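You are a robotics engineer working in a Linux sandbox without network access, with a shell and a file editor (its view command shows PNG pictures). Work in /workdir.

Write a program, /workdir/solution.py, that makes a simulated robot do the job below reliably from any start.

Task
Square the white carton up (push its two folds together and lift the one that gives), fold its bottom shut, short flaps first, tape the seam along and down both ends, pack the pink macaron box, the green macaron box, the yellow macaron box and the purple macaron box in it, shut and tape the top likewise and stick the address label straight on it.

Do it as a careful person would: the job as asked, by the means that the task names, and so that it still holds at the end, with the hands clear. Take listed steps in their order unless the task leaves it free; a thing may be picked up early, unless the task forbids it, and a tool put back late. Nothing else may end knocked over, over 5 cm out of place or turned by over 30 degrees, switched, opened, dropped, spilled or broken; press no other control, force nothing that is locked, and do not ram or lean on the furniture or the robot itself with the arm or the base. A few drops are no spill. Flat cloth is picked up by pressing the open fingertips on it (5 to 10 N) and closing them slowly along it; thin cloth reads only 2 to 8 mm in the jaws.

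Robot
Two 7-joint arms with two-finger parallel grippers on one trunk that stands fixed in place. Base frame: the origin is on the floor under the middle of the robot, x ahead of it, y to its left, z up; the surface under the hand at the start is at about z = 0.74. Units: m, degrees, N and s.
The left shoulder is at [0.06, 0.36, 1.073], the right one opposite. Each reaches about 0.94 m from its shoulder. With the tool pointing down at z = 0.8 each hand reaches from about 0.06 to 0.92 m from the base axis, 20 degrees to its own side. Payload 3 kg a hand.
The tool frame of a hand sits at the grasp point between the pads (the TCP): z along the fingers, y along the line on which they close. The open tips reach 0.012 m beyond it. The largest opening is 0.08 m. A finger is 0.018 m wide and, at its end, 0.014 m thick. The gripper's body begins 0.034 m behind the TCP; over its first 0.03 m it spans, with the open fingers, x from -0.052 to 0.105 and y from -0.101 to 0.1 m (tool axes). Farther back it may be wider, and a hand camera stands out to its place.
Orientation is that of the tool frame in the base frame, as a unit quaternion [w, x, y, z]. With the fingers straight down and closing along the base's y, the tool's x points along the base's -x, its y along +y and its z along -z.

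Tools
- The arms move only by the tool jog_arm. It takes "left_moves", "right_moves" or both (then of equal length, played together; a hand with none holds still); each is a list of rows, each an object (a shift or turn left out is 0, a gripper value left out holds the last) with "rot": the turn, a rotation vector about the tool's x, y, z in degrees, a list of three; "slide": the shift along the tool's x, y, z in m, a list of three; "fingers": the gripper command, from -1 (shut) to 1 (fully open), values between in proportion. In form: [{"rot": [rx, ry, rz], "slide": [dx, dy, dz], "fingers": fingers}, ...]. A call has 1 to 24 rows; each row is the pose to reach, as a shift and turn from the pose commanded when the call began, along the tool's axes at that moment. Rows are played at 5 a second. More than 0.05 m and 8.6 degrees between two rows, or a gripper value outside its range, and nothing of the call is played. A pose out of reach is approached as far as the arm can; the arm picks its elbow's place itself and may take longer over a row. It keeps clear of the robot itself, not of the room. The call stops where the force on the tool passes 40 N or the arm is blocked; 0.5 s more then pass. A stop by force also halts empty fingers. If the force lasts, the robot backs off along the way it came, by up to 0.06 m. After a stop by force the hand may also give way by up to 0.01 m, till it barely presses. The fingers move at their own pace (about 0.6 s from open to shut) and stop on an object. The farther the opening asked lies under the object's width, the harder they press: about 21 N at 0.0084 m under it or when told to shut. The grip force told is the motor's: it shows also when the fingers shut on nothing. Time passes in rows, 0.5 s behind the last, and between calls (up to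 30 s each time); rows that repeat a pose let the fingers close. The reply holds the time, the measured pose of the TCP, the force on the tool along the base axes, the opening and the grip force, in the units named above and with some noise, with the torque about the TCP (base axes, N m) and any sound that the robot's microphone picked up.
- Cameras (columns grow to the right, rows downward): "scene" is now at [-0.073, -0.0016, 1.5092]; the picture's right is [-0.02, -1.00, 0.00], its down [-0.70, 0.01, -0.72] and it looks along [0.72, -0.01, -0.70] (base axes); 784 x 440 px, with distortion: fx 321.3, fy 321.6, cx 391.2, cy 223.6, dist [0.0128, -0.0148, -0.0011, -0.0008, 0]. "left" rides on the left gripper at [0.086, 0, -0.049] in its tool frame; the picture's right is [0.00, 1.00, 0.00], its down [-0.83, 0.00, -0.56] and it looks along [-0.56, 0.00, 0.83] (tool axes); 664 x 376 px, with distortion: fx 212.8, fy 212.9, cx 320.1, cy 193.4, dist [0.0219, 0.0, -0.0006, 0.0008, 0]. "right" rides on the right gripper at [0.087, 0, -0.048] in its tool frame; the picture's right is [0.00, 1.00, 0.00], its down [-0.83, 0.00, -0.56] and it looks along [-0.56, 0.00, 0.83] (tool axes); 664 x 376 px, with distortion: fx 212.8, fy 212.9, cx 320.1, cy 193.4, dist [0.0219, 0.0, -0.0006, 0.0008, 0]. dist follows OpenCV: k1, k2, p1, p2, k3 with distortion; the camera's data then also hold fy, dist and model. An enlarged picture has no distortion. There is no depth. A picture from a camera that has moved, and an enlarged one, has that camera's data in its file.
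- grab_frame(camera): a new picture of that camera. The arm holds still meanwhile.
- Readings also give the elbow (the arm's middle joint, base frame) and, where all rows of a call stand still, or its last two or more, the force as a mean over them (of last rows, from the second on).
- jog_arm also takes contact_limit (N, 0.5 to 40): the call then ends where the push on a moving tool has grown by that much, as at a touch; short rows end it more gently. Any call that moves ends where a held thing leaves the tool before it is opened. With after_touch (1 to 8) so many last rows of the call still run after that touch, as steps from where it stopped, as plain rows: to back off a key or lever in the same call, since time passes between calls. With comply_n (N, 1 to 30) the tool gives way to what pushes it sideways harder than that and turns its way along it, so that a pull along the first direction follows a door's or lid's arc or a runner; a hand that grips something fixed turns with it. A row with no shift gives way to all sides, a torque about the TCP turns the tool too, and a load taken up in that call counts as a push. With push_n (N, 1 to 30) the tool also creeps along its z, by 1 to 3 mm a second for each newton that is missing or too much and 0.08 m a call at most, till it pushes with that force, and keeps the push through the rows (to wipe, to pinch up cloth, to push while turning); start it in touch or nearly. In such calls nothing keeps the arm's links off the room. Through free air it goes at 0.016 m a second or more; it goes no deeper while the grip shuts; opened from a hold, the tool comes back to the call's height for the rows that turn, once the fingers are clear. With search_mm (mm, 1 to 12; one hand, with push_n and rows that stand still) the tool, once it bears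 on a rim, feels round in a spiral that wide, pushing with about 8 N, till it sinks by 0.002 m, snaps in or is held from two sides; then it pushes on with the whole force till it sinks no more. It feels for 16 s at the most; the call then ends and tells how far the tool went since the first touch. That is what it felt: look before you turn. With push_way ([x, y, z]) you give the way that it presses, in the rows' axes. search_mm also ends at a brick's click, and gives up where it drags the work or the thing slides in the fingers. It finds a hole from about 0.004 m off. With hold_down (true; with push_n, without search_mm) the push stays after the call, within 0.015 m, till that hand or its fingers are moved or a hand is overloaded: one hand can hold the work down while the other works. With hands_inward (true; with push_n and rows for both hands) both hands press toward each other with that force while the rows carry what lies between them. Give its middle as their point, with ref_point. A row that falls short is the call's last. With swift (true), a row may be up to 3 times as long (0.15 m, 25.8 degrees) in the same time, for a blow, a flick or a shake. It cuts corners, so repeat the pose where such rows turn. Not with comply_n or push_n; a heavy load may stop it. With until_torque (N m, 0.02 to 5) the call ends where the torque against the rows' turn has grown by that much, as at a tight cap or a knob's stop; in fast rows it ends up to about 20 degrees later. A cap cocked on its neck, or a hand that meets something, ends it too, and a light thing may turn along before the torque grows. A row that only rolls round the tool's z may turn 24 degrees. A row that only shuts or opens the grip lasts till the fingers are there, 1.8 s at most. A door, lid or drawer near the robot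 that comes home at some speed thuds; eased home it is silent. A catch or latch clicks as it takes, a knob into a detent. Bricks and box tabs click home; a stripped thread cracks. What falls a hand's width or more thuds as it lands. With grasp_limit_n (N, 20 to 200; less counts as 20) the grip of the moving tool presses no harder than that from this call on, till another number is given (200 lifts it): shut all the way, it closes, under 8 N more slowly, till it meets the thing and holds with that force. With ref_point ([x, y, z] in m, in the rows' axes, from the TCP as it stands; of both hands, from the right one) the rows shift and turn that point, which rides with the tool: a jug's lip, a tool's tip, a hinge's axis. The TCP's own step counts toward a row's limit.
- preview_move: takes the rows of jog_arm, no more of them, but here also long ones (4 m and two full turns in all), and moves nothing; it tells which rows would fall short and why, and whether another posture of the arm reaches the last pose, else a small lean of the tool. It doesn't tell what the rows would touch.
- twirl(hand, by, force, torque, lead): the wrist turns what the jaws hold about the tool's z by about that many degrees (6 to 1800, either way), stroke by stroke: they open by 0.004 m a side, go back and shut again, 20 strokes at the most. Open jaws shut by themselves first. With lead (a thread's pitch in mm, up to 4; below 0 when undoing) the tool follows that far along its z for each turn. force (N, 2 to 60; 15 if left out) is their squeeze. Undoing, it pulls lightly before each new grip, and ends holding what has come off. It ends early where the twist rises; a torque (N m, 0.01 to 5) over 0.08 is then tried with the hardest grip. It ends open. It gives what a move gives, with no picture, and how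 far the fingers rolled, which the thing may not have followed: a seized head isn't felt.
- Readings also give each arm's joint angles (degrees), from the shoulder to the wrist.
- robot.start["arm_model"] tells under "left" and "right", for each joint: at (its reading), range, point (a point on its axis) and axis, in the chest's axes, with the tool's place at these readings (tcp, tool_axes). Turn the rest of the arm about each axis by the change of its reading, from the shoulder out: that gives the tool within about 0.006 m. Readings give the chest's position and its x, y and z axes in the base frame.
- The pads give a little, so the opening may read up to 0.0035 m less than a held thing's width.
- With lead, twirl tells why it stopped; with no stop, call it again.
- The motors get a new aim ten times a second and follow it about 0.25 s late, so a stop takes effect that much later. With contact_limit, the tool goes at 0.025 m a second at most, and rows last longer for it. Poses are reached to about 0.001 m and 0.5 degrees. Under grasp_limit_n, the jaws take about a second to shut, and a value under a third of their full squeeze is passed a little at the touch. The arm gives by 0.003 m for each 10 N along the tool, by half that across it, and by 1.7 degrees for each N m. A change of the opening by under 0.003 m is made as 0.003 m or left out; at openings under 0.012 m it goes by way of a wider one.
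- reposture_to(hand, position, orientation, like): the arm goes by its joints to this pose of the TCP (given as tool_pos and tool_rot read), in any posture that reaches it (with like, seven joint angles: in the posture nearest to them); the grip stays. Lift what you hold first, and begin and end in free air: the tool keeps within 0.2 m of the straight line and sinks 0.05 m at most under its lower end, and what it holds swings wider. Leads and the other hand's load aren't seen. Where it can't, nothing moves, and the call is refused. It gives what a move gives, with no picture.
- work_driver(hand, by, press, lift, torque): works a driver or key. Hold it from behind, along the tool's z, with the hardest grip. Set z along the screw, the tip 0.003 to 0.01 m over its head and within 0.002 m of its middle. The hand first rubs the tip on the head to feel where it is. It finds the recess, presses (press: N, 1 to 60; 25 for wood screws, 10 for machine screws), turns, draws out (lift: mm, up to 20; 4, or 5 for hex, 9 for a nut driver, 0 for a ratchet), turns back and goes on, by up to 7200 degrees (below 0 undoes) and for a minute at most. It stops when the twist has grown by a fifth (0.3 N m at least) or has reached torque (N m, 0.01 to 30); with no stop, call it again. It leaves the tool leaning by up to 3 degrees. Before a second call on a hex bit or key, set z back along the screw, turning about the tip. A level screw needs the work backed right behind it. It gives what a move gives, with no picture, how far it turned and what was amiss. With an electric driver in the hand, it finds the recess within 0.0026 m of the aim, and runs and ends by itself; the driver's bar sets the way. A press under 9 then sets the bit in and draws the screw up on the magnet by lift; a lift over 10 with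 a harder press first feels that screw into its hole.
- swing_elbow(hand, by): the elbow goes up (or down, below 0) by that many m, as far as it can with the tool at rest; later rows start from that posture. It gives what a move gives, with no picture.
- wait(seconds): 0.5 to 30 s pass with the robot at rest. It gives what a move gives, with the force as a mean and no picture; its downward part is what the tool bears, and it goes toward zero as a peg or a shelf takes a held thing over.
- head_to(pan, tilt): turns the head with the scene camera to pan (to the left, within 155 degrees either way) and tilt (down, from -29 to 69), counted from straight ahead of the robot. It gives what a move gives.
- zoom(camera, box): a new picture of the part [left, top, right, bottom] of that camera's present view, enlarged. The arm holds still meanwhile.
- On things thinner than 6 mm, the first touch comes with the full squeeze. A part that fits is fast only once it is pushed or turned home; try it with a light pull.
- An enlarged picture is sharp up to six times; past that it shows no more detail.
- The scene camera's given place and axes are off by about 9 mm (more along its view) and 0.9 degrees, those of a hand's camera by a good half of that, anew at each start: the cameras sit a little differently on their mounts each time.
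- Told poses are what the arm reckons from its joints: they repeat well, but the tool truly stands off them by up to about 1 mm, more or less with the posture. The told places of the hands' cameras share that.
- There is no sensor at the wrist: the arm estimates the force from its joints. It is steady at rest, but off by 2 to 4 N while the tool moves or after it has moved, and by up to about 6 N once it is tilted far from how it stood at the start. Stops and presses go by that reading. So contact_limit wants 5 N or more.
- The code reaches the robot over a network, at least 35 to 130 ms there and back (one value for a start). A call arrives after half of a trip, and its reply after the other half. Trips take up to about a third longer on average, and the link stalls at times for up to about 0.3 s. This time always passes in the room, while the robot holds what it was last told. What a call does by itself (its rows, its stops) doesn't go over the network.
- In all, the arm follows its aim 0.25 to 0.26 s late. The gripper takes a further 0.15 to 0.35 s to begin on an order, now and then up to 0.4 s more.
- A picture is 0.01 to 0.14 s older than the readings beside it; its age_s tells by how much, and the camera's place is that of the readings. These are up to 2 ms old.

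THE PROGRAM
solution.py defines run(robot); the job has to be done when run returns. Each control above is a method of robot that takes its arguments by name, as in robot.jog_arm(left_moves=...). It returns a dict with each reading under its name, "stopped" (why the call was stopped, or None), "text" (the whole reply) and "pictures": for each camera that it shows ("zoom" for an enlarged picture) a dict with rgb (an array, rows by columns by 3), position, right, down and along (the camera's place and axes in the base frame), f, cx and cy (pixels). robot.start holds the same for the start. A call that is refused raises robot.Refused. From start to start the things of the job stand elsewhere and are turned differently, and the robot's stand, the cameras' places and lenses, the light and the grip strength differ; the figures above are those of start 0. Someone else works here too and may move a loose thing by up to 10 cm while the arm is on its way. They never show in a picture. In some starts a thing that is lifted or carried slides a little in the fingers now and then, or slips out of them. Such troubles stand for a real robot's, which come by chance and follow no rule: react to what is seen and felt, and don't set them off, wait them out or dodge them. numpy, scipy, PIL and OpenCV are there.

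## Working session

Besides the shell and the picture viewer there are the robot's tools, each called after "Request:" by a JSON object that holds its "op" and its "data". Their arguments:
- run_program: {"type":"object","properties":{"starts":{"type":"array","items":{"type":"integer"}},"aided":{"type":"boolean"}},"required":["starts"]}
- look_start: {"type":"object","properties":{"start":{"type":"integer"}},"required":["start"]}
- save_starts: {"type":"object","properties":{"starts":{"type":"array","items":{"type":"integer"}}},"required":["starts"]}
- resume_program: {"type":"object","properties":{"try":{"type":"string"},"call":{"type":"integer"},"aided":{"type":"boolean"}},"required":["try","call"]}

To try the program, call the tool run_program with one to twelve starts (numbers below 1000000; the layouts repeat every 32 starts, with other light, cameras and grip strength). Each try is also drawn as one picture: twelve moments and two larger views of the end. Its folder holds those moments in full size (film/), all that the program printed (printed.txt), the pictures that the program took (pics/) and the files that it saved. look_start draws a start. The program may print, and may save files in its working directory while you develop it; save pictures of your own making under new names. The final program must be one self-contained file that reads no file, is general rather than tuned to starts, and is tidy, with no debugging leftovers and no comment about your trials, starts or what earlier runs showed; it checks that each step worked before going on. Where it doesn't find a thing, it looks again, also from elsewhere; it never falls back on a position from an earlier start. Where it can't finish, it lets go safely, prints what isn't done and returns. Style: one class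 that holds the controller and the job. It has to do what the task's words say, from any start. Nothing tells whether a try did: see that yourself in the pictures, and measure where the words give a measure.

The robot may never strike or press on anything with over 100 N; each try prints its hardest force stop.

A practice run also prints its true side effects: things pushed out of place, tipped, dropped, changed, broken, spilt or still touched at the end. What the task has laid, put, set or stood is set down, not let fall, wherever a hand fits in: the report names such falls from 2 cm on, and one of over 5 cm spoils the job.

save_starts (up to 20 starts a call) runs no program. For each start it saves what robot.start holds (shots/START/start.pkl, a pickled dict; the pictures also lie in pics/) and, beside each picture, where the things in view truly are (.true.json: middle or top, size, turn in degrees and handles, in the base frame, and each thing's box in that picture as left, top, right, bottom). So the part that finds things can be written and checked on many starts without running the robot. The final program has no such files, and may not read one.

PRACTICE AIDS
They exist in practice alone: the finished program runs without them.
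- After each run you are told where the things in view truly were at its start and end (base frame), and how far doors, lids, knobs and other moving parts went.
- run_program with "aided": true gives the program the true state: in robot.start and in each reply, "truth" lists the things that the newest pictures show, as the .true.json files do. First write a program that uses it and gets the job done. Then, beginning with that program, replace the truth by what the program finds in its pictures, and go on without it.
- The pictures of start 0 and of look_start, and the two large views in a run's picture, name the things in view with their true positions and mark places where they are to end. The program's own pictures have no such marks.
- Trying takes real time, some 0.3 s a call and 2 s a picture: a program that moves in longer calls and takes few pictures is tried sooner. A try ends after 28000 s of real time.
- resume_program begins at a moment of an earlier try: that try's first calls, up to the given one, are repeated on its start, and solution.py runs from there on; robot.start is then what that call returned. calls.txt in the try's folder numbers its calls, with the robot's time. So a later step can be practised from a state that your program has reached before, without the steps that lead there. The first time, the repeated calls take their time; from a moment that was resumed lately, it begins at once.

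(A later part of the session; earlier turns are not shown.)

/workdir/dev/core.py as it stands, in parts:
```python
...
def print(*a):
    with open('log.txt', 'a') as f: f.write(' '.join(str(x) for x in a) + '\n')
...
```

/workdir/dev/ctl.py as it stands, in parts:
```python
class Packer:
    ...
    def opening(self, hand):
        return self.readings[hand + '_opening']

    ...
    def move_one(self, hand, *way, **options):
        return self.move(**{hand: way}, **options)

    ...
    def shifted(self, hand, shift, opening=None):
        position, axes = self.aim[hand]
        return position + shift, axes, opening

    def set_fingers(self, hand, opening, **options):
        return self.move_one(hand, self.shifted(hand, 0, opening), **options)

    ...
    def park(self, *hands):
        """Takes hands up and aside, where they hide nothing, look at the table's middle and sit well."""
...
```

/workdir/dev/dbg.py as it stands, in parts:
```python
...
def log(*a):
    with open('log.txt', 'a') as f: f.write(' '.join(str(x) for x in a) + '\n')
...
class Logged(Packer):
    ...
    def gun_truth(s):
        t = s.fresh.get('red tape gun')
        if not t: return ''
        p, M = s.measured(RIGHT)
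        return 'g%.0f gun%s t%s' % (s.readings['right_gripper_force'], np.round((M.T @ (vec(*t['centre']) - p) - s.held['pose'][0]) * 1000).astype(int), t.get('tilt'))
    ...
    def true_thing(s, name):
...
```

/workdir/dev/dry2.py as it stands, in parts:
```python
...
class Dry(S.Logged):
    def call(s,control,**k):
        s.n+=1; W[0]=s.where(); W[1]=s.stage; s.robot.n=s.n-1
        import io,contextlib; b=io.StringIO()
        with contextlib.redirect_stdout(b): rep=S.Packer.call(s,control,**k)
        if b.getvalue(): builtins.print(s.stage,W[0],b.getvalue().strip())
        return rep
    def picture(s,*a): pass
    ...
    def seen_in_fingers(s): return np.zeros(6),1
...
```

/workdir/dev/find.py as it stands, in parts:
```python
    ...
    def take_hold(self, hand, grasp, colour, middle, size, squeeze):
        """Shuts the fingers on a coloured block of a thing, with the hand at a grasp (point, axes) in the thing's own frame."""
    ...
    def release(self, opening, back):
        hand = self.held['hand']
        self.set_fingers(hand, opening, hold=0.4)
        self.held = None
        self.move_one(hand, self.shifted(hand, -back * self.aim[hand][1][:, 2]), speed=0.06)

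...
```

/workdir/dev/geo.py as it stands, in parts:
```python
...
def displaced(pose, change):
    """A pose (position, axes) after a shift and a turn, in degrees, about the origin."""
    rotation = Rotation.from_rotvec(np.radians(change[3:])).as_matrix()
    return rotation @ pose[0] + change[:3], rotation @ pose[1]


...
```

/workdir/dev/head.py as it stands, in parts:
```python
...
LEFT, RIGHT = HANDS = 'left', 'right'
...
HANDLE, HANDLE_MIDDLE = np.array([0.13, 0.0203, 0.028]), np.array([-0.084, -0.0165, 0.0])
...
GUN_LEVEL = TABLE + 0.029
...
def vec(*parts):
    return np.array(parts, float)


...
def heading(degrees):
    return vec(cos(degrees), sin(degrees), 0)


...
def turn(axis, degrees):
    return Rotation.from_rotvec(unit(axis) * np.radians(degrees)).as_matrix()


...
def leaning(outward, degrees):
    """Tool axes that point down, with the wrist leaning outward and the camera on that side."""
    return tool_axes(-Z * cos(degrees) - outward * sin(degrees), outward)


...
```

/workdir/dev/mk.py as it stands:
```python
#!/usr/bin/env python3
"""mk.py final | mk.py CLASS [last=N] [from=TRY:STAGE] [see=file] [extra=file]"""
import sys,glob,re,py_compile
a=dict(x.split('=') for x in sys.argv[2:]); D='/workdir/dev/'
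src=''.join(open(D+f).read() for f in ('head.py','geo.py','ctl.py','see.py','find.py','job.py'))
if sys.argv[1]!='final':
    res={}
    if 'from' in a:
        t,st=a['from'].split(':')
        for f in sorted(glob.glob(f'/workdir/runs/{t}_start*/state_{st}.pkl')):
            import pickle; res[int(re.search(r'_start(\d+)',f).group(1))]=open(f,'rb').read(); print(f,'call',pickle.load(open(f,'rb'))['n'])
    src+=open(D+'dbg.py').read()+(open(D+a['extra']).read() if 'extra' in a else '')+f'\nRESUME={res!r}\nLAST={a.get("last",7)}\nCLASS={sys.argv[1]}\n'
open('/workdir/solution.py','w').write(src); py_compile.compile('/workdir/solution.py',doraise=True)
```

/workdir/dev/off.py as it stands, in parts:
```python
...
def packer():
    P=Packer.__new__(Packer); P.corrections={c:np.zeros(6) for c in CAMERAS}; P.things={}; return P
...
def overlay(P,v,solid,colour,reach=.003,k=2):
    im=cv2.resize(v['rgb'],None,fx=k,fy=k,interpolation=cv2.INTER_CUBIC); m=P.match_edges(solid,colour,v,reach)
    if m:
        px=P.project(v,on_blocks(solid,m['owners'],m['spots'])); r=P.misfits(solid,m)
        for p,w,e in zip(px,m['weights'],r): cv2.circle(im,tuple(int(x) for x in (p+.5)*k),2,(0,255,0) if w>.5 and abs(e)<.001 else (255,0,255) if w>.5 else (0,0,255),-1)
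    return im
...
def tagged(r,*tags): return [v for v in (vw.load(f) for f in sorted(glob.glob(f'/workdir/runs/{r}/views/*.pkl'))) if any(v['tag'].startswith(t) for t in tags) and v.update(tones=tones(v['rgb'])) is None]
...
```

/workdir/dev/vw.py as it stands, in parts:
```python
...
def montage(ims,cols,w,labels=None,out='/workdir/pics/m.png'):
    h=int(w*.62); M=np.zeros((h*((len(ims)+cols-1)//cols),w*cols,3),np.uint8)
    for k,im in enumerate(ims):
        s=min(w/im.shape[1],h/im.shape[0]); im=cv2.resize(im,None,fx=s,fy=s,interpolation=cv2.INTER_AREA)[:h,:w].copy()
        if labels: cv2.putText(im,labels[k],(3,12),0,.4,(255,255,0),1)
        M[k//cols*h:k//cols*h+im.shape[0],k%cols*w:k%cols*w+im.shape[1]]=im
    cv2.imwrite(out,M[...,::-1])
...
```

View /workdir/pics/m.png

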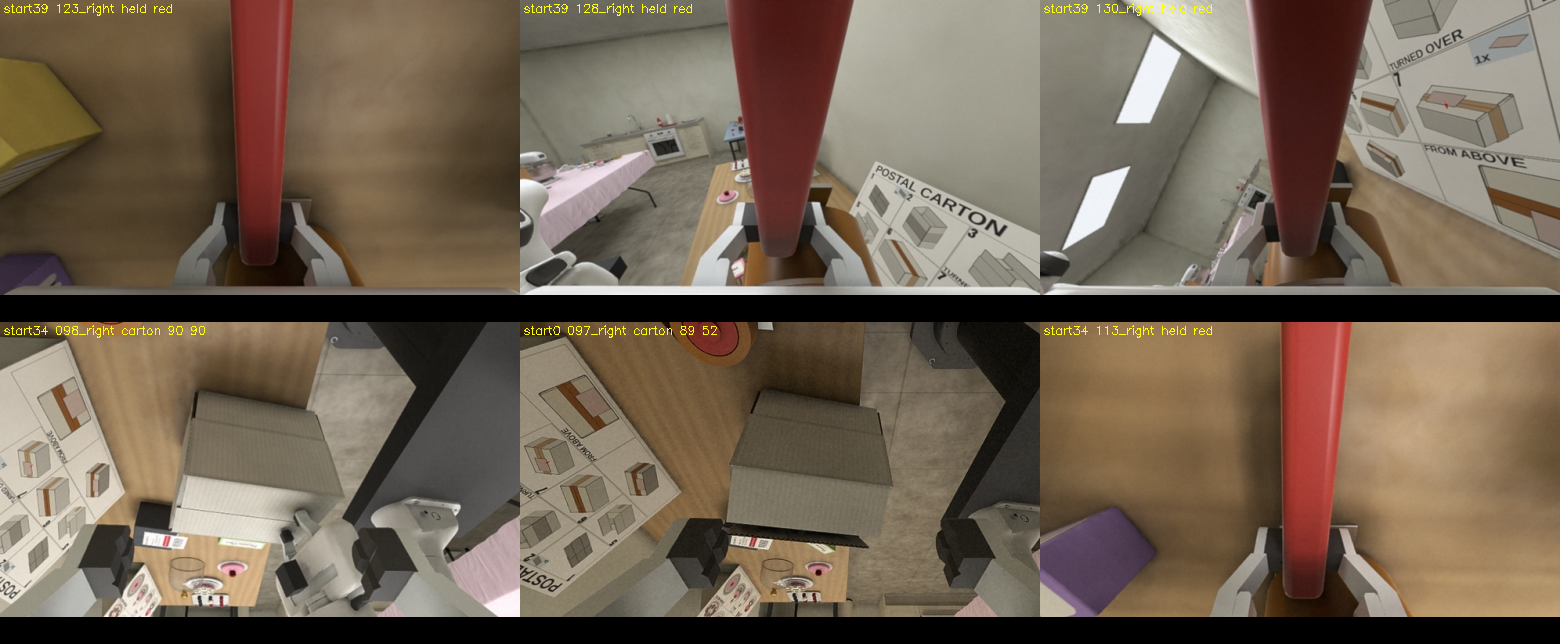

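```bash
cd /workdir/dev; cp job.py job_036.bak; cat > x6.py <<'E'
class Exp(Logged):
    def run(s):
        s.park(); s.call('head_to', pan=0, tilt=47)
        s.things['gun']=s.true_thing('gun')
        for u in (-.042,-.042,-.036,-.050,-.058,-.042,-.066,-.036):
            s.picture('scene'); centre,yaw=s.true_thing('gun')
            point, tool = vec(u, HANDLE_MIDDLE[1], 0.004), leaning(-X, -14)
            oh=lambda lift:(centre + turn(Z, yaw) @ point + Z * (GUN_LEVEL + lift), turn(Z, yaw) @ tool, 0.06)
            s.move_one(RIGHT,oh(.11),oh(.045)); s.move_one(RIGHT,oh(0),speed=.06,may_stop=True)
            s.take_hold(RIGHT,(point,tool),'red',HANDLE_MIDDLE,HANDLE,200)
            out=[]
            try:
                for dz,sp in ((.01,.03),(.025,.05),(.1,.11)):
                    s.move_one(RIGHT,s.shifted(RIGHT,Z*dz),speed=sp,gently=dz>.05); out.append(s.gun_truth())
                s.call('wait',seconds=1); out.append(s.gun_truth()+str(s.readings['right_torque'])); s.seen_in_fingers()
                s.move_one(RIGHT,s.shifted(RIGHT,-Z*.09),speed=.1); s.move_one(RIGHT,s.shifted(RIGHT,-Z*.045),speed=.04,may_stop=True)
                s.release(.05,.05)
            except RuntimeError as e:
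                out.append(str(e)[:60]); s.held=None; s.set_fingers(RIGHT,.06); s.move_one(RIGHT,s.shifted(RIGHT,Z*.1))
            log('RES',u,' | '.join(out))
E
./mk.py Exp extra=x6.py
```

```text
(no output)
```

Request:
{"op": "run_program", "data": {"starts": [39,0,42], "aided": true}}

```text
start 39: the program ran to its end; ended at 140 s after 110 calls; force stops 0; side effects: none; picture: runs/037_start39/film.png
truly, at the start (base frame, m): white carton middle [0.601, 0.049, 0.742], turned -70.0 degrees; pink macaron box middle [0.585, 0.241, 0.762], turned 14.0 degrees; white carton inside top [0.554, 0.032, 0.823], turned -70.0 degrees; green macaron box middle [0.658, 0.39, 0.762], turned -125.0 degrees; yellow macaron box middle [0.55, -0.47, 0.762], turned -67.0 degrees; purple macaron box middle [0.719, -0.553, 0.762], turned 176.0 degrees; address label middle [0.789, 0.334, 0.815], turned -111.0 degrees; red tape gun middle [0.646, -0.286, 0.769], turned -5.0 degrees; white carton back wall middle [0.656, -0.101, 0.751], turned to 178.0 degrees (shut 90.0, open 0.0); white carton back bottom flap middle [0.565, -0.134, 0.751], turned to 0.0 degrees (shut 90.0, open 0.0); white carton back top flap middle [0.746, -0.068, 0.751], turned to 0.0 degrees (shut 90.0, open 0.0); label feeder middle [0.814, 0.324, 0.777], turned -111.0 degrees; white carton left top flap middle [0.676, 0.114, 0.748], turned to 0.0 degrees (shut 90.0, open 0.0); white carton left wall middle [0.589, 0.082, 0.748], turned to 2.0 degrees (shut 90.0, open 0.0); white carton front bottom flap middle [0.511, 0.016, 0.742], turned to 0.0 degrees (shut 90.0, open 0.0); white carton front top flap middle [0.692, 0.082, 0.742], turned to 0.0 degrees (shut 90.0, open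 0.0)
truly, at the end (base frame, m): white carton middle [0.601, 0.049, 0.742], turned -70.0 degrees; pink macaron box middle [0.585, 0.241, 0.762], turned 14.0 degrees; white carton inside top [0.554, 0.032, 0.823], turned -70.0 degrees; green macaron box middle [0.658, 0.39, 0.762], turned -125.0 degrees; yellow macaron box middle [0.55, -0.47, 0.762], turned -67.0 degrees; purple macaron box middle [0.719, -0.553, 0.762], turned 176.0 degrees; address label middle [0.789, 0.334, 0.815], turned -111.0 degrees; red tape gun middle [0.619, -0.312, 0.769], turned -13.0 degrees; white carton right bottom flap middle [0.581, -0.166, 0.745], turned to -0.0 degrees (shut 90.0, open 0.0); white carton back bottom flap middle [0.565, -0.134, 0.751], turned to 0.0 degrees (shut 90.0, open 0.0); white carton right wall middle [0.668, -0.134, 0.745], turned to 2.0 degrees (shut 90.0, open 0.0); white carton back wall middle [0.656, -0.101, 0.751], turned to 178.0 degrees (shut 90.0, open 0.0); white carton right top flap middle [0.755, -0.103, 0.745], turned to -0.0 degrees (shut 90.0, open 0.0); white carton back top flap middle [0.746, -0.068, 0.751], turned to 0.0 degrees (shut 90.0, open 0.0); white carton front bottom flap middle [0.511, 0.016, 0.742], turned to 0.0 degrees (shut 90.0, open 0.0); white carton left bottom flap middle [0.502, 0.05, 0.748], turned to 0.0 degrees (shut 90.0, open 0.0)
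truly, parts that move: white carton back wall turns from 90 (shut) to 0 (open) degrees: 178 at the start, 178 to 178 on the way, 178 at the end; white carton back bottom flap turns from 90 (shut) to 0 (open) degrees: 0 at the start, 0 to 0 on the way, 0 at the end; white carton back top flap turns from 90 (shut) to 0 (open) degrees: 0 at the start, 0 to 0 on the way, 0 at the end; white carton left top flap turns from 90 (shut) to 0 (open) degrees: 0 at the start, 0 to 0 on the way, 0 at the end; white carton left wall turns from 90 (shut) to 0 (open) degrees: 2 at the start, 2 to 2 on the way, 2 at the end; white carton front bottom flap turns from 90 (shut) to 0 (open) degrees: 0 at the start, 0 to 0 on the way, 0 at the end; white carton front top flap turns from 90 (shut) to 0 (open) degrees: 0 at the start, 0 to 0 on the way, 0 at the end; white carton left bottom flap turns from 90 (shut) to 0 (open) degrees: 0 at the start, 0 to 0 on the way, 0 at the end

start 0: the program ran to its end; ended at 138 s after 107 calls; force stops 0; side effects: none; picture: runs/037_start0/film.png
truly, at the start (base frame, m): white carton middle [0.615, 0.119, 0.742], turned -71.0 degrees; pink macaron box middle [0.623, 0.31, 0.762], turned -176.0 degrees; white carton inside top [0.568, 0.103, 0.823], turned -71.0 degrees; green macaron box middle [0.604, 0.462, 0.762], turned -57.0 degrees; yellow macaron box middle [0.685, -0.491, 0.762], turned -63.0 degrees; purple macaron box middle [0.852, -0.442, 0.762], turned 114.0 degrees; address label middle [0.795, 0.37, 0.815], turned -111.0 degrees; white carton back bottom flap middle [0.575, -0.063, 0.751], turned to 0.0 degrees (shut 90.0, open 0.0); red tape gun middle [0.677, -0.237, 0.769], turned -3.0 degrees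; white carton back wall middle [0.667, -0.032, 0.751], turned to 178.0 degrees (shut 90.0, open 0.0); white carton front bottom flap middle [0.524, 0.088, 0.742], turned to 0.0 degrees (shut 90.0, open 0.0); white carton left bottom flap middle [0.517, 0.123, 0.748], turned to 0.0 degrees (shut 90.0, open 0.0); white carton back top flap middle [0.758, -0.002, 0.751], turned to 0.0 degrees (shut 90.0, open 0.0); rose topped shell middle [0.62, 0.755, 0.76], turned -90.0 degrees; shell saucer middle [0.62, 0.755, 0.742], turned -90.0 degrees; white carton left wall middle [0.604, 0.152, 0.748], turned to 2.0 degrees (shut 90.0, open 0.0)
truly, at the end (base frame, m): white carton middle [0.615, 0.119, 0.742], turned -71.0 degrees; pink macaron box middle [0.623, 0.31, 0.762], turned -176.0 degrees; white carton inside top [0.568, 0.103, 0.823], turned -71.0 degrees; green macaron box middle [0.604, 0.462, 0.762], turned -57.0 degrees; yellow macaron box middle [0.685, -0.491, 0.762], turned -63.0 degrees; purple macaron box middle [0.852, -0.442, 0.762], turned 114.0 degrees; address label middle [0.795, 0.37, 0.815], turned -111.0 degrees; red tape gun middle [0.546, -0.364, 0.769], turned 13.0 degrees; white carton right bottom flap middle [0.59, -0.095, 0.745], turned to -0.0 degrees (shut 90.0, open 0.0); white carton back bottom flap middle [0.575, -0.063, 0.751], turned to 0.0 degrees (shut 90.0, open 0.0); white carton right wall middle [0.678, -0.066, 0.745], turned to 2.0 degrees (shut 90.0, open 0.0); white carton back wall middle [0.667, -0.032, 0.751], turned to 178.0 degrees (shut 90.0, open 0.0); white carton left wall middle [0.604, 0.152, 0.748], turned to 2.0 degrees (shut 90.0, open 0.0); white carton left bottom flap middle [0.517, 0.123, 0.748],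 turned to 0.0 degrees (shut 90.0, open 0.0); white carton left top flap middle [0.692, 0.182, 0.748], turned to 0.0 degrees (shut 90.0, open 0.0); white carton front bottom flap middle [0.524, 0.088, 0.742], turned to 0.0 degrees (shut 90.0, open 0.0)
truly, parts that move: white carton back bottom flap turns from 90 (shut) to 0 (open) degrees: 0 at the start, 0 to 0 on the way, 0 at the end; white carton back wall turns from 90 (shut) to 0 (open) degrees: 178 at the start, 178 to 178 on the way, 178 at the end; white carton front bottom flap turns from 90 (shut) to 0 (open) degrees: 0 at the start, 0 to 0 on the way, 0 at the end; white carton left bottom flap turns from 90 (shut) to 0 (open) degrees: 0 at the start, 0 to 0 on the way, 0 at the end; white carton back top flap turns from 90 (shut) to 0 (open) degrees: 0 at the start, 0 to 0 on the way, 0 at the end; white carton left wall turns from 90 (shut) to 0 (open) degrees: 2 at the start, 2 to 2 on the way, 2 at the end; white carton left top flap turns from 90 (shut) to 0 (open) degrees: 0 at the start, 0 to 0 on the way, 0 at the end; white carton front top flap turns from 90 (shut) to 0 (open) degrees: 0 at the start, 0 to 0 on the way, 0 at the end

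start 42: the program ran to its end; ended at 144 s after 114 calls; force stops 0; side effects: none; picture: runs/037_start42/film.png
truly, at the start (base frame, m): white carton middle [0.645, 0.18, 0.742], turned -90.0 degrees; pink macaron box middle [0.64, 0.382, 0.762], turned -63.0 degrees; white carton inside top [0.595, 0.18, 0.823], turned -90.0 degrees; green macaron box middle [0.566, 0.515, 0.762], turned -15.0 degrees; yellow macaron box middle [0.591, -0.398, 0.762], turned 63.0 degrees; purple macaron box middle [0.851, -0.033, 0.762], turned -86.0 degrees; address label middle [0.755, 0.4, 0.815], turned -90.0 degrees; red tape gun middle [0.664, -0.201, 0.769], turned 2.0 degrees; white carton left bottom flap middle [0.553, 0.215, 0.748], turned to 0.0 degrees (shut 90.0, open 0.0); white carton right bottom flap middle [0.553, -0.015, 0.745], turned to -0.0 degrees (shut 90.0, open 0.0); white carton back wall middle [0.645, 0.02, 0.751], turned to 178.0 degrees (shut 90.0, open 0.0); white carton back bottom flap middle [0.549, 0.02, 0.751], turned to 0.0 degrees (shut 90.0, open 0.0); white carton front bottom flap middle [0.549, 0.18, 0.742], turned to 0.0 degrees (shut 90.0, open 0.0); white carton back top flap middle [0.741, 0.02, 0.751], turned to 0.0 degrees (shut 90.0, open 0.0); white carton left wall middle [0.645, 0.215, 0.748], turned to 2.0 degrees (shut 90.0, open 0.0); label feeder middle [0.781, 0.4, 0.777], turned -90.0 degrees
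truly, at the end (base frame, m): white carton middle [0.645, 0.18, 0.742], turned -90.0 degrees; pink macaron box middle [0.64, 0.382, 0.762], turned -63.0 degrees; white carton inside top [0.595, 0.18, 0.823], turned -90.0 degrees; green macaron box middle [0.566, 0.515, 0.762], turned -15.0 degrees; yellow macaron box middle [0.591, -0.398, 0.762], turned 63.0 degrees; purple macaron box middle [0.851, -0.033, 0.762], turned -86.0 degrees; address label middle [0.755, 0.4, 0.815], turned -90.0 degrees; red tape gun middle [0.667, -0.197, 0.769], turned 2.0 degrees; white carton right wall middle [0.645, -0.015, 0.745], turned to 2.0 degrees (shut 90.0, open 0.0); white carton right bottom flap middle [0.553, -0.015, 0.745], turned to -0.0 degrees (shut 90.0, open 0.0); white carton right top flap middle [0.737, -0.015, 0.745], turned to -0.0 degrees (shut 90.0, open 0.0); white carton back wall middle [0.645, 0.02, 0.751], turned to 178.0 degrees (shut 90.0, open 0.0); white carton back bottom flap middle [0.549, 0.02, 0.751], turned to 0.0 degrees (shut 90.0, open 0.0); white carton back top flap middle [0.741, 0.02, 0.751], turned to 0.0 degrees (shut 90.0, open 0.0); white carton left bottom flap middle [0.553, 0.215, 0.748], turned to 0.0 degrees (shut 90.0, open 0.0); white carton left wall middle [0.645, 0.215, 0.748], turned to 2.0 degrees (shut 90.0, open 0.0)
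truly, parts that move: white carton left bottom flap turns from 90 (shut) to 0 (open) degrees: 0 at the start, 0 to 0 on the way, 0 at the end; white carton right bottom flap turns from 90 (shut) to 0 (open) degrees: -0 at the start, -0 to -0 on the way, -0 at the end; white carton back wall turns from 90 (shut) to 0 (open) degrees: 178 at the start, 178 to 178 on the way, 178 at the end; white carton back bottom flap turns from 90 (shut) to 0 (open) degrees: 0 at the start, 0 to 0 on the way, 0 at the end; white carton front bottom flap turns from 90 (shut) to 0 (open) degrees: 0 at the start, 0 to 0 on the way, 0 at the end; white carton back top flap turns from 90 (shut) to 0 (open) degrees: 0 at the start, 0 to 0 on the way, 0 at the end; white carton left wall turns from 90 (shut) to 0 (open) degrees: 2 at the start, 2 to 2 on the way, 2 at the end; white carton left top flap turns from 90 (shut) to 0 (open) degrees: 0 at the start, 0 to 0 on the way, 0 at the end
```

```bash
cd /workdir/runs; for s in 39 0 42; do echo == $s; grep RES 037_start$s/log.txt | sed 's/gun//g' | cut -c1-170; done
```

```text
== 39
RES -0.042 g22 [0 0 2] t3 | g23 [-1  0  9] t11 | g23 [-1  0 14] t18 | g23 [-1  0 13] t18[-0.34, 0.47, -0.07]
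RES -0.042 g23 [0 1 1] t3 | g24 [-1  1  5] t8 | g23 [ 0  0 16] t21 | g23 [ 0  0 16] t21[-0.08, 0.39, -0.12]
RES -0.036 g24 [0 1 0] t0 | g23 [0 1 1] t0 | g23 [0 1 0] t0 | g23 [0 0 1] t0[-0.26, 0.13, 0.04]
RES -0.05 g22 [1 0 2] t3 | g23 [0 0 9] t10 | g23 [ 3  1 29] t33 | g23 [ 3  0 28] t32[-0.17, 0.1, 0.02]
RES -0.058 g23 [0 1 2] t3 | g23 [-1  1 10] t10 | g24 [ 7  0 42] t42 | g23 [ 8  0 42] t42[-0.26, 0.18, -0.15]
RES -0.042 g23 [0 1 2] t3 | g23 [1 1 4] t5 | g24 [ 0  0 13] t17 | g23 [ 0  0 13] t17[-0.19, 0.56, 0.02]
RES -0.066 g23 [0 1 2] t3 | g23 [-2  0 12] t10 | stopped in row 7 (right hand): the held thing left the tool;
RES -0.036 g24 [0 0 0] t0 | g23 [0 0 0] t0 | g23 [0 0 0] t0 | g23 [0 0 0] t0[-0.24, 0.3, 0.03]
== 0
RES -0.042 g22 [-1  1  1] t0 | g21 [-1  2  0] t0 | g22 [ 0  1 12] t15 | g20 [ 0  1 12] t15[0.09, 0.21, -0.22]
RES -0.042 g21 [ 0  1 -1] t0 | g21 [0 1 0] t0 | g22 [-1  1  0] t0 | g21 [-1  1  0] t0[0.31, 0.42, -0.14]
RES -0.036 g21 [0 1 0] t1 | g21 [0 1 0] t0 | g21 [0 1 0] t0 | g21 [0 1 0] t0[0.14, 0.47, -0.29]
RES -0.05 g21 [0 1 2] t3 | g22 [-1  2  9] t11 | stopped in row 8 (right hand): the held thing left the tool;
RES -0.058 g21 [-1  1  2] t3 | g21 [-1  1 10] t10 | g21 [ 6  1 40] t40 | g22 [ 5  1 40] t40[-0.01, 0.4, -0.02]
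RES -0.042 g21 [-1  2  0] t0 | g21 [-1  1  1] t0 | g21 [0 1 0] t0 | g21 [-1  1  0] t0[0.37, 0.34, -0.19]
RES -0.066 g21 [0 1 2] t2 | g20 [-1  1 11] t10 | stopped in row 7 (right hand): the held thing left the tool;
RES -0.036 g21 [0 1 0] t1 | g21 [0 1 0] t0 | g21 [0 1 0] t0 | g21 [0 1 0] t0[0.03, 0.25, -0.33]
== 42
RES -0.042 g24 [1 0 0] t1 | g24 [1 1 0] t0 | g24 [1 0 0] t0 | g23 [1 0 0] t0[-0.21, 0.28, -0.07]
RES -0.042 g24 [ 0  1 -1] t1 | g24 [ 0  0 -1] t0 | g24 [0 1 0] t1 | g24 [ 0  1 -1] t1[-0.18, 0.09, -0.01]
RES -0.036 g24 [1 0 0] t0 | g24 [1 0 0] t0 | g24 [ 1  1 -1] t0 | g24 [1 0 0] t0[-0.34, 0.07, -0.11]
RES -0.05 g25 [0 1 0] t0 | g24 [0 0 0] t0 | g24 [1 0 0] t0 | g24 [0 0 0] t0[-0.05, 0.03, -0.08]
RES -0.058 g24 [0 0 1] t2 | g24 [0 1 4] t5 | g24 [ 1  1 24] t25 | g24 [ 1  1 25] t25[-0.09, -0.05, -0.17]
RES -0.042 g24 [1 0 0] t0 | g23 [1 0 0] t0 | g24 [1 0 0] t0 | g24 [1 0 0] t0[0.09, -0.02, -0.19]
RES -0.066 g24 [0 1 2] t2 | g24 [-1  0  9] t9 | g24 [ 4  1 37] t34 | g24 [ 5  1 38] t34[-0.1, 0.15, -0.05]
RES -0.036 g24 [1 0 0] t1 | g24 [1 0 0] t1 | g23 [2 1 0] t1 | g24 [2 1 0] t1[0.05, 0.16, -0.19]
```

```bash
cd /workdir/dev; cat > x6.py <<'E'
class Exp(Logged):
    def run(s):
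        s.park(); s.call('head_to', pan=0, tilt=47)
        for u,lean,dz0 in ((-.033,-14,.004),(-.028,-14,.004),(-.022,-14,.004),(-.022,-7,.004),(-.022,-14,.001),(-.022,-14,.007),(-.036,-14,.004),(-.022,-20,.004)):
            s.picture('scene'); centre,yaw=s.true_thing('gun')
            point, tool = vec(u, HANDLE_MIDDLE[1], dz0), leaning(-X, lean)
            oh=lambda lift,du=0,o=.06:(centre + turn(Z, yaw) @ (point+X*du) + Z * (GUN_LEVEL + lift), turn(Z, yaw) @ tool, o)
            du=-.042-u
            s.move_one(RIGHT,oh(.11,du),oh(.045,du)); s.move_one(RIGHT,oh(0,du),speed=.06,may_stop=True)
            s.move_one(RIGHT,oh(0,du,.028),hold=.4); s.move_one(RIGHT,oh(0,0,.028),speed=.02)
            s.take_hold(RIGHT,(point,tool),'red',HANDLE_MIDDLE,HANDLE,200)
            out=['o%.1f '%(s.opening(RIGHT)*1000)+s.gun_truth()]
            try:
                s.move_one(RIGHT,s.shifted(RIGHT,Z*.135),speed=.24); out.append(s.gun_truth())
                s.move_one(RIGHT,s.shifted(RIGHT,-Z*.045),s.shifted(RIGHT,Z*0),s.shifted(RIGHT,-Z*.045),s.shifted(RIGHT,Z*0),speed=.24); out.append(s.gun_truth()); s.seen_in_fingers()
                s.move_one(RIGHT,s.shifted(RIGHT,-Z*.09),speed=.1); s.move_one(RIGHT,s.shifted(RIGHT,-Z*.045),speed=.04,may_stop=True)
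                s.move_one(RIGHT,s.shifted(RIGHT,-heading(yaw)*.005)); s.release(.05,.05)
            except RuntimeError as e:
                out.append(str(e)[:60]); s.held=None; s.set_fingers(RIGHT,.06); s.move_one(RIGHT,s.shifted(RIGHT,Z*.1))
            log('RES',u,lean,dz0,' | '.join(out))
E
./mk.py Exp extra=x6.py
```

```text
(no output)
```

Request:
{"op": "run_program", "data": {"starts": [39,0], "aided": true}}

```text
start 39: the program ran to its end; ended at 154 s after 122 calls; force stops 0; side effects: none; picture: runs/038_start39/film.png
truly, at the start (base frame, m): white carton middle [0.601, 0.049, 0.742], turned -70.0 degrees; pink macaron box middle [0.585, 0.241, 0.762], turned 14.0 degrees; white carton inside top [0.554, 0.032, 0.823], turned -70.0 degrees; green macaron box middle [0.658, 0.39, 0.762], turned -125.0 degrees; yellow macaron box middle [0.55, -0.47, 0.762], turned -67.0 degrees; purple macaron box middle [0.719, -0.553, 0.762], turned 176.0 degrees; address label middle [0.789, 0.334, 0.815], turned -111.0 degrees; red tape gun middle [0.646, -0.286, 0.769], turned -5.0 degrees; white carton back wall middle [0.656, -0.101, 0.751], turned to 178.0 degrees (shut 90.0, open 0.0); white carton back bottom flap middle [0.565, -0.134, 0.751], turned to 0.0 degrees (shut 90.0, open 0.0); white carton back top flap middle [0.746, -0.068, 0.751], turned to 0.0 degrees (shut 90.0, open 0.0); label feeder middle [0.814, 0.324, 0.777], turned -111.0 degrees; white carton left top flap middle [0.676, 0.114, 0.748], turned to 0.0 degrees (shut 90.0, open 0.0); white carton left wall middle [0.589, 0.082, 0.748], turned to 2.0 degrees (shut 90.0, open 0.0); white carton front bottom flap middle [0.511, 0.016, 0.742], turned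 to 0.0 degrees (shut 90.0, open 0.0); white carton front top flap middle [0.692, 0.082, 0.742], turned to 0.0 degrees (shut 90.0, open 0.0)
truly, at the end (base frame, m): white carton middle [0.601, 0.049, 0.742], turned -70.0 degrees; pink macaron box middle [0.585, 0.241, 0.762], turned 14.0 degrees; white carton inside top [0.554, 0.032, 0.823], turned -70.0 degrees; green macaron box middle [0.658, 0.39, 0.762], turned -125.0 degrees; yellow macaron box middle [0.55, -0.47, 0.762], turned -67.0 degrees; purple macaron box middle [0.719, -0.553, 0.762], turned 176.0 degrees; address label middle [0.789, 0.334, 0.815], turned -111.0 degrees; red tape gun middle [0.676, -0.286, 0.769], turned -5.0 degrees; white carton right bottom flap middle [0.581, -0.166, 0.745], turned to -0.0 degrees (shut 90.0, open 0.0); white carton right wall middle [0.668, -0.134, 0.745], turned to 2.0 degrees (shut 90.0, open 0.0); white carton back bottom flap middle [0.565, -0.134, 0.751], turned to 0.0 degrees (shut 90.0, open 0.0); white carton back wall middle [0.656, -0.101, 0.751], turned to 178.0 degrees (shut 90.0, open 0.0); white carton back top flap middle [0.746, -0.068, 0.751], turned to 0.0 degrees (shut 90.0, open 0.0); white carton front bottom flap middle [0.511, 0.016, 0.742], turned to 0.0 degrees (shut 90.0, open 0.0); white carton left bottom flap middle [0.502, 0.05, 0.748], turned to 0.0 degrees (shut 90.0, open 0.0); white carton front top flap middle [0.692, 0.082, 0.742], turned to 0.0 degrees (shut 90.0, open 0.0)
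truly, parts that move: white carton back wall turns from 90 (shut) to 0 (open) degrees: 178 at the start, 178 to 178 on the way, 178 at the end; white carton back bottom flap turns from 90 (shut) to 0 (open) degrees: 0 at the start, 0 to 0 on the way, 0 at the end; white carton back top flap turns from 90 (shut) to 0 (open) degrees: 0 at the start, 0 to 0 on the way, 0 at the end; white carton left top flap turns from 90 (shut) to 0 (open) degrees: 0 at the start, 0 to 0 on the way, 0 at the end; white carton left wall turns from 90 (shut) to 0 (open) degrees: 2 at the start, 2 to 2 on the way, 2 at the end; white carton front bottom flap turns from 90 (shut) to 0 (open) degrees: 0 at the start, 0 to 0 on the way, 0 at the end; white carton front top flap turns from 90 (shut) to 0 (open) degrees: 0 at the start, 0 to 0 on the way, 0 at the end; white carton left bottom flap turns from 90 (shut) to 0 (open) degrees: 0 at the start, 0 to 0 on the way, 0 at the end

start 0: the program ran to its end; ended at 154 s after 118 calls; force stops 0; side effects: none; picture: runs/038_start0/film.png
truly, at the start (base frame, m): white carton middle [0.615, 0.119, 0.742], turned -71.0 degrees; pink macaron box middle [0.623, 0.31, 0.762], turned -176.0 degrees; white carton inside top [0.568, 0.103, 0.823], turned -71.0 degrees; green macaron box middle [0.604, 0.462, 0.762], turned -57.0 degrees; yellow macaron box middle [0.685, -0.491, 0.762], turned -63.0 degrees; purple macaron box middle [0.852, -0.442, 0.762], turned 114.0 degrees; address label middle [0.795, 0.37, 0.815], turned -111.0 degrees; white carton back bottom flap middle [0.575, -0.063, 0.751], turned to 0.0 degrees (shut 90.0, open 0.0); red tape gun middle [0.677, -0.237, 0.769], turned -3.0 degrees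; white carton back wall middle [0.667, -0.032, 0.751], turned to 178.0 degrees (shut 90.0, open 0.0); white carton front bottom flap middle [0.524, 0.088, 0.742], turned to 0.0 degrees (shut 90.0, open 0.0); white carton left bottom flap middle [0.517, 0.123, 0.748], turned to 0.0 degrees (shut 90.0, open 0.0); white carton back top flap middle [0.758, -0.002, 0.751], turned to 0.0 degrees (shut 90.0, open 0.0); rose topped shell middle [0.62, 0.755, 0.76], turned -90.0 degrees; shell saucer middle [0.62, 0.755, 0.742], turned -90.0 degrees; white carton left wall middle [0.604, 0.152, 0.748], turned to 2.0 degrees (shut 90.0, open 0.0)
truly, at the end (base frame, m): white carton middle [0.615, 0.119, 0.742], turned -71.0 degrees; pink macaron box middle [0.623, 0.31, 0.762], turned -176.0 degrees; white carton inside top [0.568, 0.103, 0.823], turned -71.0 degrees; green macaron box middle [0.604, 0.462, 0.762], turned -57.0 degrees; yellow macaron box middle [0.685, -0.491, 0.762], turned -63.0 degrees; purple macaron box middle [0.852, -0.442, 0.762], turned 114.0 degrees; address label middle [0.795, 0.37, 0.815], turned -111.0 degrees; red tape gun middle [0.683, -0.25, 0.769], turned -2.0 degrees; white carton right bottom flap middle [0.59, -0.095, 0.745], turned to -0.0 degrees (shut 90.0, open 0.0); white carton right wall middle [0.678, -0.066, 0.745], turned to 2.0 degrees (shut 90.0, open 0.0); white carton back bottom flap middle [0.575, -0.063, 0.751], turned to 0.0 degrees (shut 90.0, open 0.0); white carton back wall middle [0.667, -0.032, 0.751], turned to 178.0 degrees (shut 90.0, open 0.0); white carton right top flap middle [0.765, -0.036, 0.745], turned to -0.0 degrees (shut 90.0, open 0.0); white carton back top flap middle [0.758, -0.002, 0.751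], turned to 0.0 degrees (shut 90.0, open 0.0); white carton front bottom flap middle [0.524, 0.088, 0.742], turned to 0.0 degrees (shut 90.0, open 0.0); white carton left wall middle [0.604, 0.152, 0.748], turned to 2.0 degrees (shut 90.0, open 0.0)
truly, parts that move: white carton back bottom flap turns from 90 (shut) to 0 (open) degrees: 0 at the start, 0 to 0 on the way, 0 at the end; white carton back wall turns from 90 (shut) to 0 (open) degrees: 178 at the start, 178 to 178 on the way, 178 at the end; white carton front bottom flap turns from 90 (shut) to 0 (open) degrees: 0 at the start, 0 to 0 on the way, 0 at the end; white carton left bottom flap turns from 90 (shut) to 0 (open) degrees: 0 at the start, 0 to 0 on the way, 0 at the end; white carton back top flap turns from 90 (shut) to 0 (open) degrees: 0 at the start, 0 to 0 on the way, 0 at the end; white carton left wall turns from 90 (shut) to 0 (open) degrees: 2 at the start, 2 to 2 on the way, 2 at the end; white carton left top flap turns from 90 (shut) to 0 (open) degrees: 0 at the start, 0 to 0 on the way, 0 at the end; white carton front top flap turns from 90 (shut) to 0 (open) degrees: 0 at the start, 0 to 0 on the way, 0 at the end
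```

```bash
cd /workdir/runs; for s in 39 0; do echo == $s; grep RES 038_start$s/log.txt | sed 's/gun//g' | cut -c1-170; done
```

```text
== 39
RES -0.033 -14 0.004 o22.0 g23 [-1  1  0] t0 | g23 [-1  0  0] t2 | g23 [ 1  1 15] t25
RES -0.028 -14 0.004 o22.0 g23 [-6  0 -2] t0 | g23 [-6  0  5] t11 | g23 [-2  0 18] t34
RES -0.022 -14 0.004 o22.0 g23 [-12   0  -2] t0 | g23 [-12   0   3] t8 | g23 [-9  0 13] t25
RES -0.022 -7 0.004 o22.0 g24 [-8  0  0] t0 | g23 [-8  0  0] t3 | g23 [-5  1 10] t21
RES -0.022 -14 0.001 o22.0 g23 [-12   0  -3] t0 | g24 [-12   0   2] t8 | g23 [-11   0  16] t32
RES -0.022 -14 0.007 o22.3 g23 [-9  0 -2] t0 | g23 [-10   1   3] t9 | g23 [-5  0 15] t31
RES -0.036 -14 0.004 o22.0 g23 [0 0 0] t0 | g23 [0 1 6] t9 | g23 [ 3  0 20] t31
RES -0.022 -20 0.004 o22.0 g24 [-13   1  -4] t0 | g23 [-15   0   3] t12 | g23 [-11   0  20] t37
== 0
RES -0.033 -14 0.004 o22.0 g21 [0 1 0] t0 | g21 [-1  1  0] t1 | g21 [ 0  1 18] t29
RES -0.028 -14 0.004 o22.0 g21 [-5  0 -1] t0 | g21 [-6  2  4] t8 | g21 [-3  1 17] t32
RES -0.022 -14 0.004 o22.0 g21 [-11   1  -3] t0 | g21 [-11   1   2] t9 | g21 [-10   1  13] t27
RES -0.022 -7 0.004 o22.0 g21 [-8  0  0] t0 | g21 [-7  1  1] t3 | g21 [-4  2 14] t25
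RES -0.022 -14 0.001 o22.0 g21 [-12   1  -3] t0 | g20 [-12   1  -3] t1 | g21 [-13   1  13] t26
RES -0.022 -14 0.007 o22.3 g21 [-10   0  -2] t0 | g21 [-9  1  1] t7 | g21 [-8  1 10] t21
RES -0.036 -14 0.004 o22.0 g21 [1 1 0] t0 | stopped in row 3 (right hand): the held thing left the tool;
RES -0.022 -20 0.004 o22.0 g21 [-13   1  -5] t0 | g21 [-15   1  -2] t6 | g21 [-15   1  14] t30
```

```bash
cd /workdir/dev; cat > t31.py <<'E'
from off import *
ims=[]
for r in ('037_start39','037_start0','037_start42','038_start39','036_start39'):
    for v in tagged(r,'held red'):
        t=v['fresh'].get('red tape gun')
        if not t or (t['tilt']<5) : continue
        P=packer(); P.held=v['held']; P.corrections=v['corrections']
        P.measured=lambda h:v['hands'][h][:2]; P.picture=lambda c:v
        st,sh=P.seen_in_fingers(); print(r,v['n'],'tilt',t['tilt'],np.round(st*[1000,1000,1000,1,1,1],1),'%.2f'%sh)
        if len(ims)<6 and v['n']%2:
            p,M=v['hands'][RIGHT][:2]; c,A=displaced(P.held['pose'],st)
            ims.append(overlay(P,v,[(p+M@(c+A@HANDLE_MIDDLE),M@A,HANDLE/2)],'red',.002,1))
vw.montage(ims,3,520)
E
python3 t31.py
```

```text
037_start39 12 tilt 18 [ 0.   4.2 11.6  0.2 19.4 -0.3] 0.67
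037_start39 26 tilt 21 [ 0.   4.  10.7  0.1 22.1 -0.2] 0.58
037_start39 54 tilt 32 [ -0.    2.5 -15.6   0.   14.1   0.2] 0.17
037_start39 68 tilt 42 [ 0.  -2.9 -5.1 -0.4 17.7  1.4] 0.33
037_start39 82 tilt 17 [ 0.   4.1 12.2  0.2 18.8 -0.4] 0.70
037_start0 13 tilt 15 [ 0.  -2.5  5.  -0.1 17.6  0.2] 0.55
037_start0 65 tilt 40 [ 0.   0.5  1.8 -0.1 27.9  1.1] 0.68
037_start42 68 tilt 25 [ 0.  -1.8  9.9 -0.1 21.4  1.4] 0.28
037_start42 96 tilt 34 [ -0.   -0.6  -4.    0.1 -36.7  -0.6] 0.28
038_start39 12 tilt 25 [ 0.   3.2  8.   0.1 24.5  0.4] 0.47
038_start39 27 tilt 34 [-0.   1.8  1.   0.   3.2  0.1] 0.24
038_start39 42 tilt 25 [ 0.   3.5 10.8  0.1 25.7 -0.1] 0.57
038_start39 57 tilt 21 [ 0.   2.4  6.4  0.1 17.9  1.1] 0.26
038_start39 72 tilt 32 [ 0.   0.5 -0.5  0.  -6.4 -0.1] 0.24
038_start39 87 tilt 31 [-0.   2.2 -0.3  0.  23.7  0.7] 0.12
038_start39 102 tilt 31 [-0.   2.3 -7.5  0.  16.9  0.5] 0.12
038_start39 117 tilt 37 [-0.  -0.5  1.1  0.3 -8.8 -0.7] 0.14
036_start39 128 tilt 111 [ 0.   0.3 -2.8  0.2 14.2 -1.3] 0.18
036_start39 130 tilt 101 [-0.   0.5  0.7  0.  16.1  0.1] 0.13
036_start39 146 tilt 101 [-0.  -0.5 -0.5 -0.  14.8 -0.1] 0.10
036_start39 164 tilt 101 [ 0.  -0.9 -4.3 -0.  13.5 -0.1] 0.11
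036_start39 182 tilt 101 [-0.  -1.   0.2 -0.  17.1 -0.3] 0.08
036_start39 201 tilt 102 [ 0.  -1.2 -5.2  0.1 11.1 -0.6] 0.06
036_start39 219 tilt 102 [ 0.  -1.  -4.4 -0.  14.7 -0. ] 0.12
036_start39 241 tilt 25 [ 0.   0.3  2.5  0.  25.6  0. ] 0.44
```

View /workdir/pics/m.png

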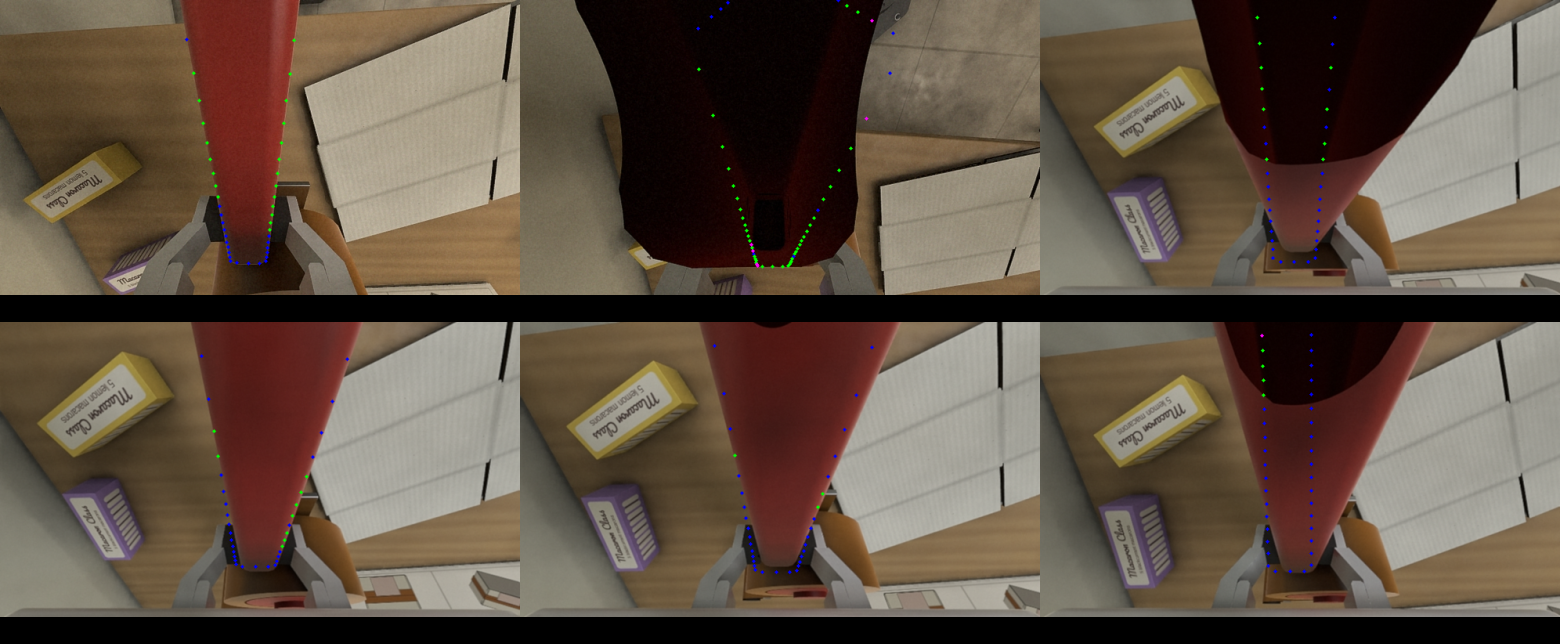

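```bash
cd /workdir/runs; tail -32 036_start0/log.txt | grep "^#" | sed -E 's/ \| .*//' | cut -c1-200; grep -E "out of reach|^#" 036_start0/full.txt | tail -12 | cut -c1-330; cat ../dev/dry3.py | head -70; cat ../dev/dryall.sh
```

```text
#324 t598 hold_seam:985<tape_seam:1058 L[514 18 920] F[0 2 1] o50
#325 t600 hold_seam:987<tape_seam:1058 L[515 17 869] F[-2 1 11] o49
#327 t604 take_gun:947<bring_gun:962 l F[-4 2 12] R[636 -252 884] F[2 0 0] o60
#329 t606 take_gun:950<bring_gun:962 l F[-1 0 9] R[636 -251 817] F[0 0 0] o60
#330 t607 take_gun:951<bring_gun:962 l F[-2 1 11] R[636 -251 773] F[1 0 0] o60
#331 t609 take_hold:626<take_gun:951 l F[-2 1 11] R[636 -251 773] F[1 -1 -1] o22
#333 t610 bring_gun:965<tape_seam:1061 l F[-3 2 11] R[636 -251 808] F[1 -1 -5] o22 T[0.2 0.4 -0.1] g21 gun[-3 1 5] t7
#334 t614 bring_gun:966<tape_seam:1061 l F[-2 1 11] R[637 -252 997] F[1 1 -5] o22 T[0.1 0.5 -0.2] g21 gun[-4 1 4] t7
#335 t619 bring_gun:967<tape_seam:1061 l F[-2 1 11] R[728 -190 1091] F[0 4 -4] o22 T[0.7 0.2 -0.2] g21 gun[-4 1 4] t94
#336 t622 bring_gun:967<tape_seam:1061 l F[-2 1 11] R[791 -45 1076] F[-1 4 -4] o22 T[0.7 -0. -0.3] g21 gun[-4 1 3] t97
#338 t626 tape_seam:1062<<module>:74 l F[-2 3 12] R[896 -68 928] F[-1 4 -4] o22 T[0.5 -0.2 -0.3] g21 gun[-4 1 -3] t90
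#339 t628 let_go:1373<<module>:74 l F[-2 1 11] R[896 -69 993] F[0 4 -4] o22 T[0.7 -0.4 -0.4] g21 gun[-4 1 -3] t90
#340 t631 put_down:677<let_go:1374 l F[-2 1 11] R[836 -113 1000] F[0 4 -6] o22 T[0.7 0.1 -0.1] g21 gun[-4 1 -2] t80
#330 take_gun:951<bring_gun:962
#331 take_hold:626<take_gun:951
#333 bring_gun:965<tape_seam:1061
#334 bring_gun:966<tape_seam:1061
#335 bring_gun:967<tape_seam:1061
#336 bring_gun:967<tape_seam:1061
#338 tape_seam:1062<<module>:74
right hand out of reach, approached as far as the arm can: row 12 (row 12: joint 7 at its end (1 is at the shoulder); short by 0.004 m and 1.0 degrees)
#339 let_go:1373<<module>:74
right hand out of reach, approached as far as the arm can: row 7 (row 7: joint 7 at its end (1 is at the shoulder); short by 0.004 m and 0.0 degrees)
#340 put_down:677<let_go:1374
right hand out of reach, approached as far as the arm can: row 13 (row 13: the arm is stretched; short by 0.01 m and 6.0 degrees)
"""taping only: dry3.py x rim(B/T) far [-v] [y=..] [yaw=..]"""
import sys; ARG=sys.argv[1:]; sys.argv=[sys.argv[0],'0']+[a for a in ARG if a=='-v']
exec(open('/workdir/dev/dry2.py').read().split("f=F2(")[0])
def tape(x,rim,y=.04,yaw=-12,gun=(.66,-.25,0),far=60,quiet=True,q3=0):
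    f=F2({h:np.array(S.PARK_JOINTS,float) for h in (L,R)}); f.start['truth']=list(T.values())
    for h in (L,R): f.q[h]=ik(h,*S.Packer.park_pose(h)[:2],f.q[h],it=100)[0]
    f.q[R]=ik(R,*S.Packer.park_pose(R)[:2],f.q[R]+[-q3,0,q3,0,0,0,0],it=100)[0]
    f.start.update(f.read()); P=Dry(f); P.stage='2'; P.rim={'B':S.RIM_BOTTOM_UP,'T':S.RIM_UPRIGHT}[rim]; P.centre=S.vec(x,y,0); P.yaw=yaw
    P.things={'gun':(S.vec(*gun[:2],0),gun[2])}; P.table_side=-.54; P.free_depth=lambda r:x+(.342 if far==60 else .319)
    import io,contextlib
    try:
        with contextlib.redirect_stdout(io.StringIO() if quiet else sys.stdout): P.tape_seam()
    except RuntimeError as e: builtins.print('ERR',e)
    return f.worst
if __name__=='__main__':
    kw={k:eval(v) for k,v in (a.split('=') for a in ARG if '=' in a)}
    if ARG[0]=='all':
        for x in (.475,.485,.5,.53,.56,.58):
            builtins.print(x,*['%s wall %.3f err %.3f lim %s clear %.3f |'%(r,*tape(x,r,**kw)) for r in 'BT'])
    else: builtins.print(tape(float(ARG[0]),ARG[1],quiet=False,**kw))
#!/bin/bash
cd /workdir/dev; echo $@ | tr ' ' '\n' | xargs -P2 -I{} sh -c 'python3 dry2.py {} > /tmp/dry{}.txt 2>&1'; for n in $@; do echo == $n; grep -v repost /tmp/dry$n.txt | grep -v "^The carton\|^sim time\|^packing"| uniq | cut -c1-200|head -6; done
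```

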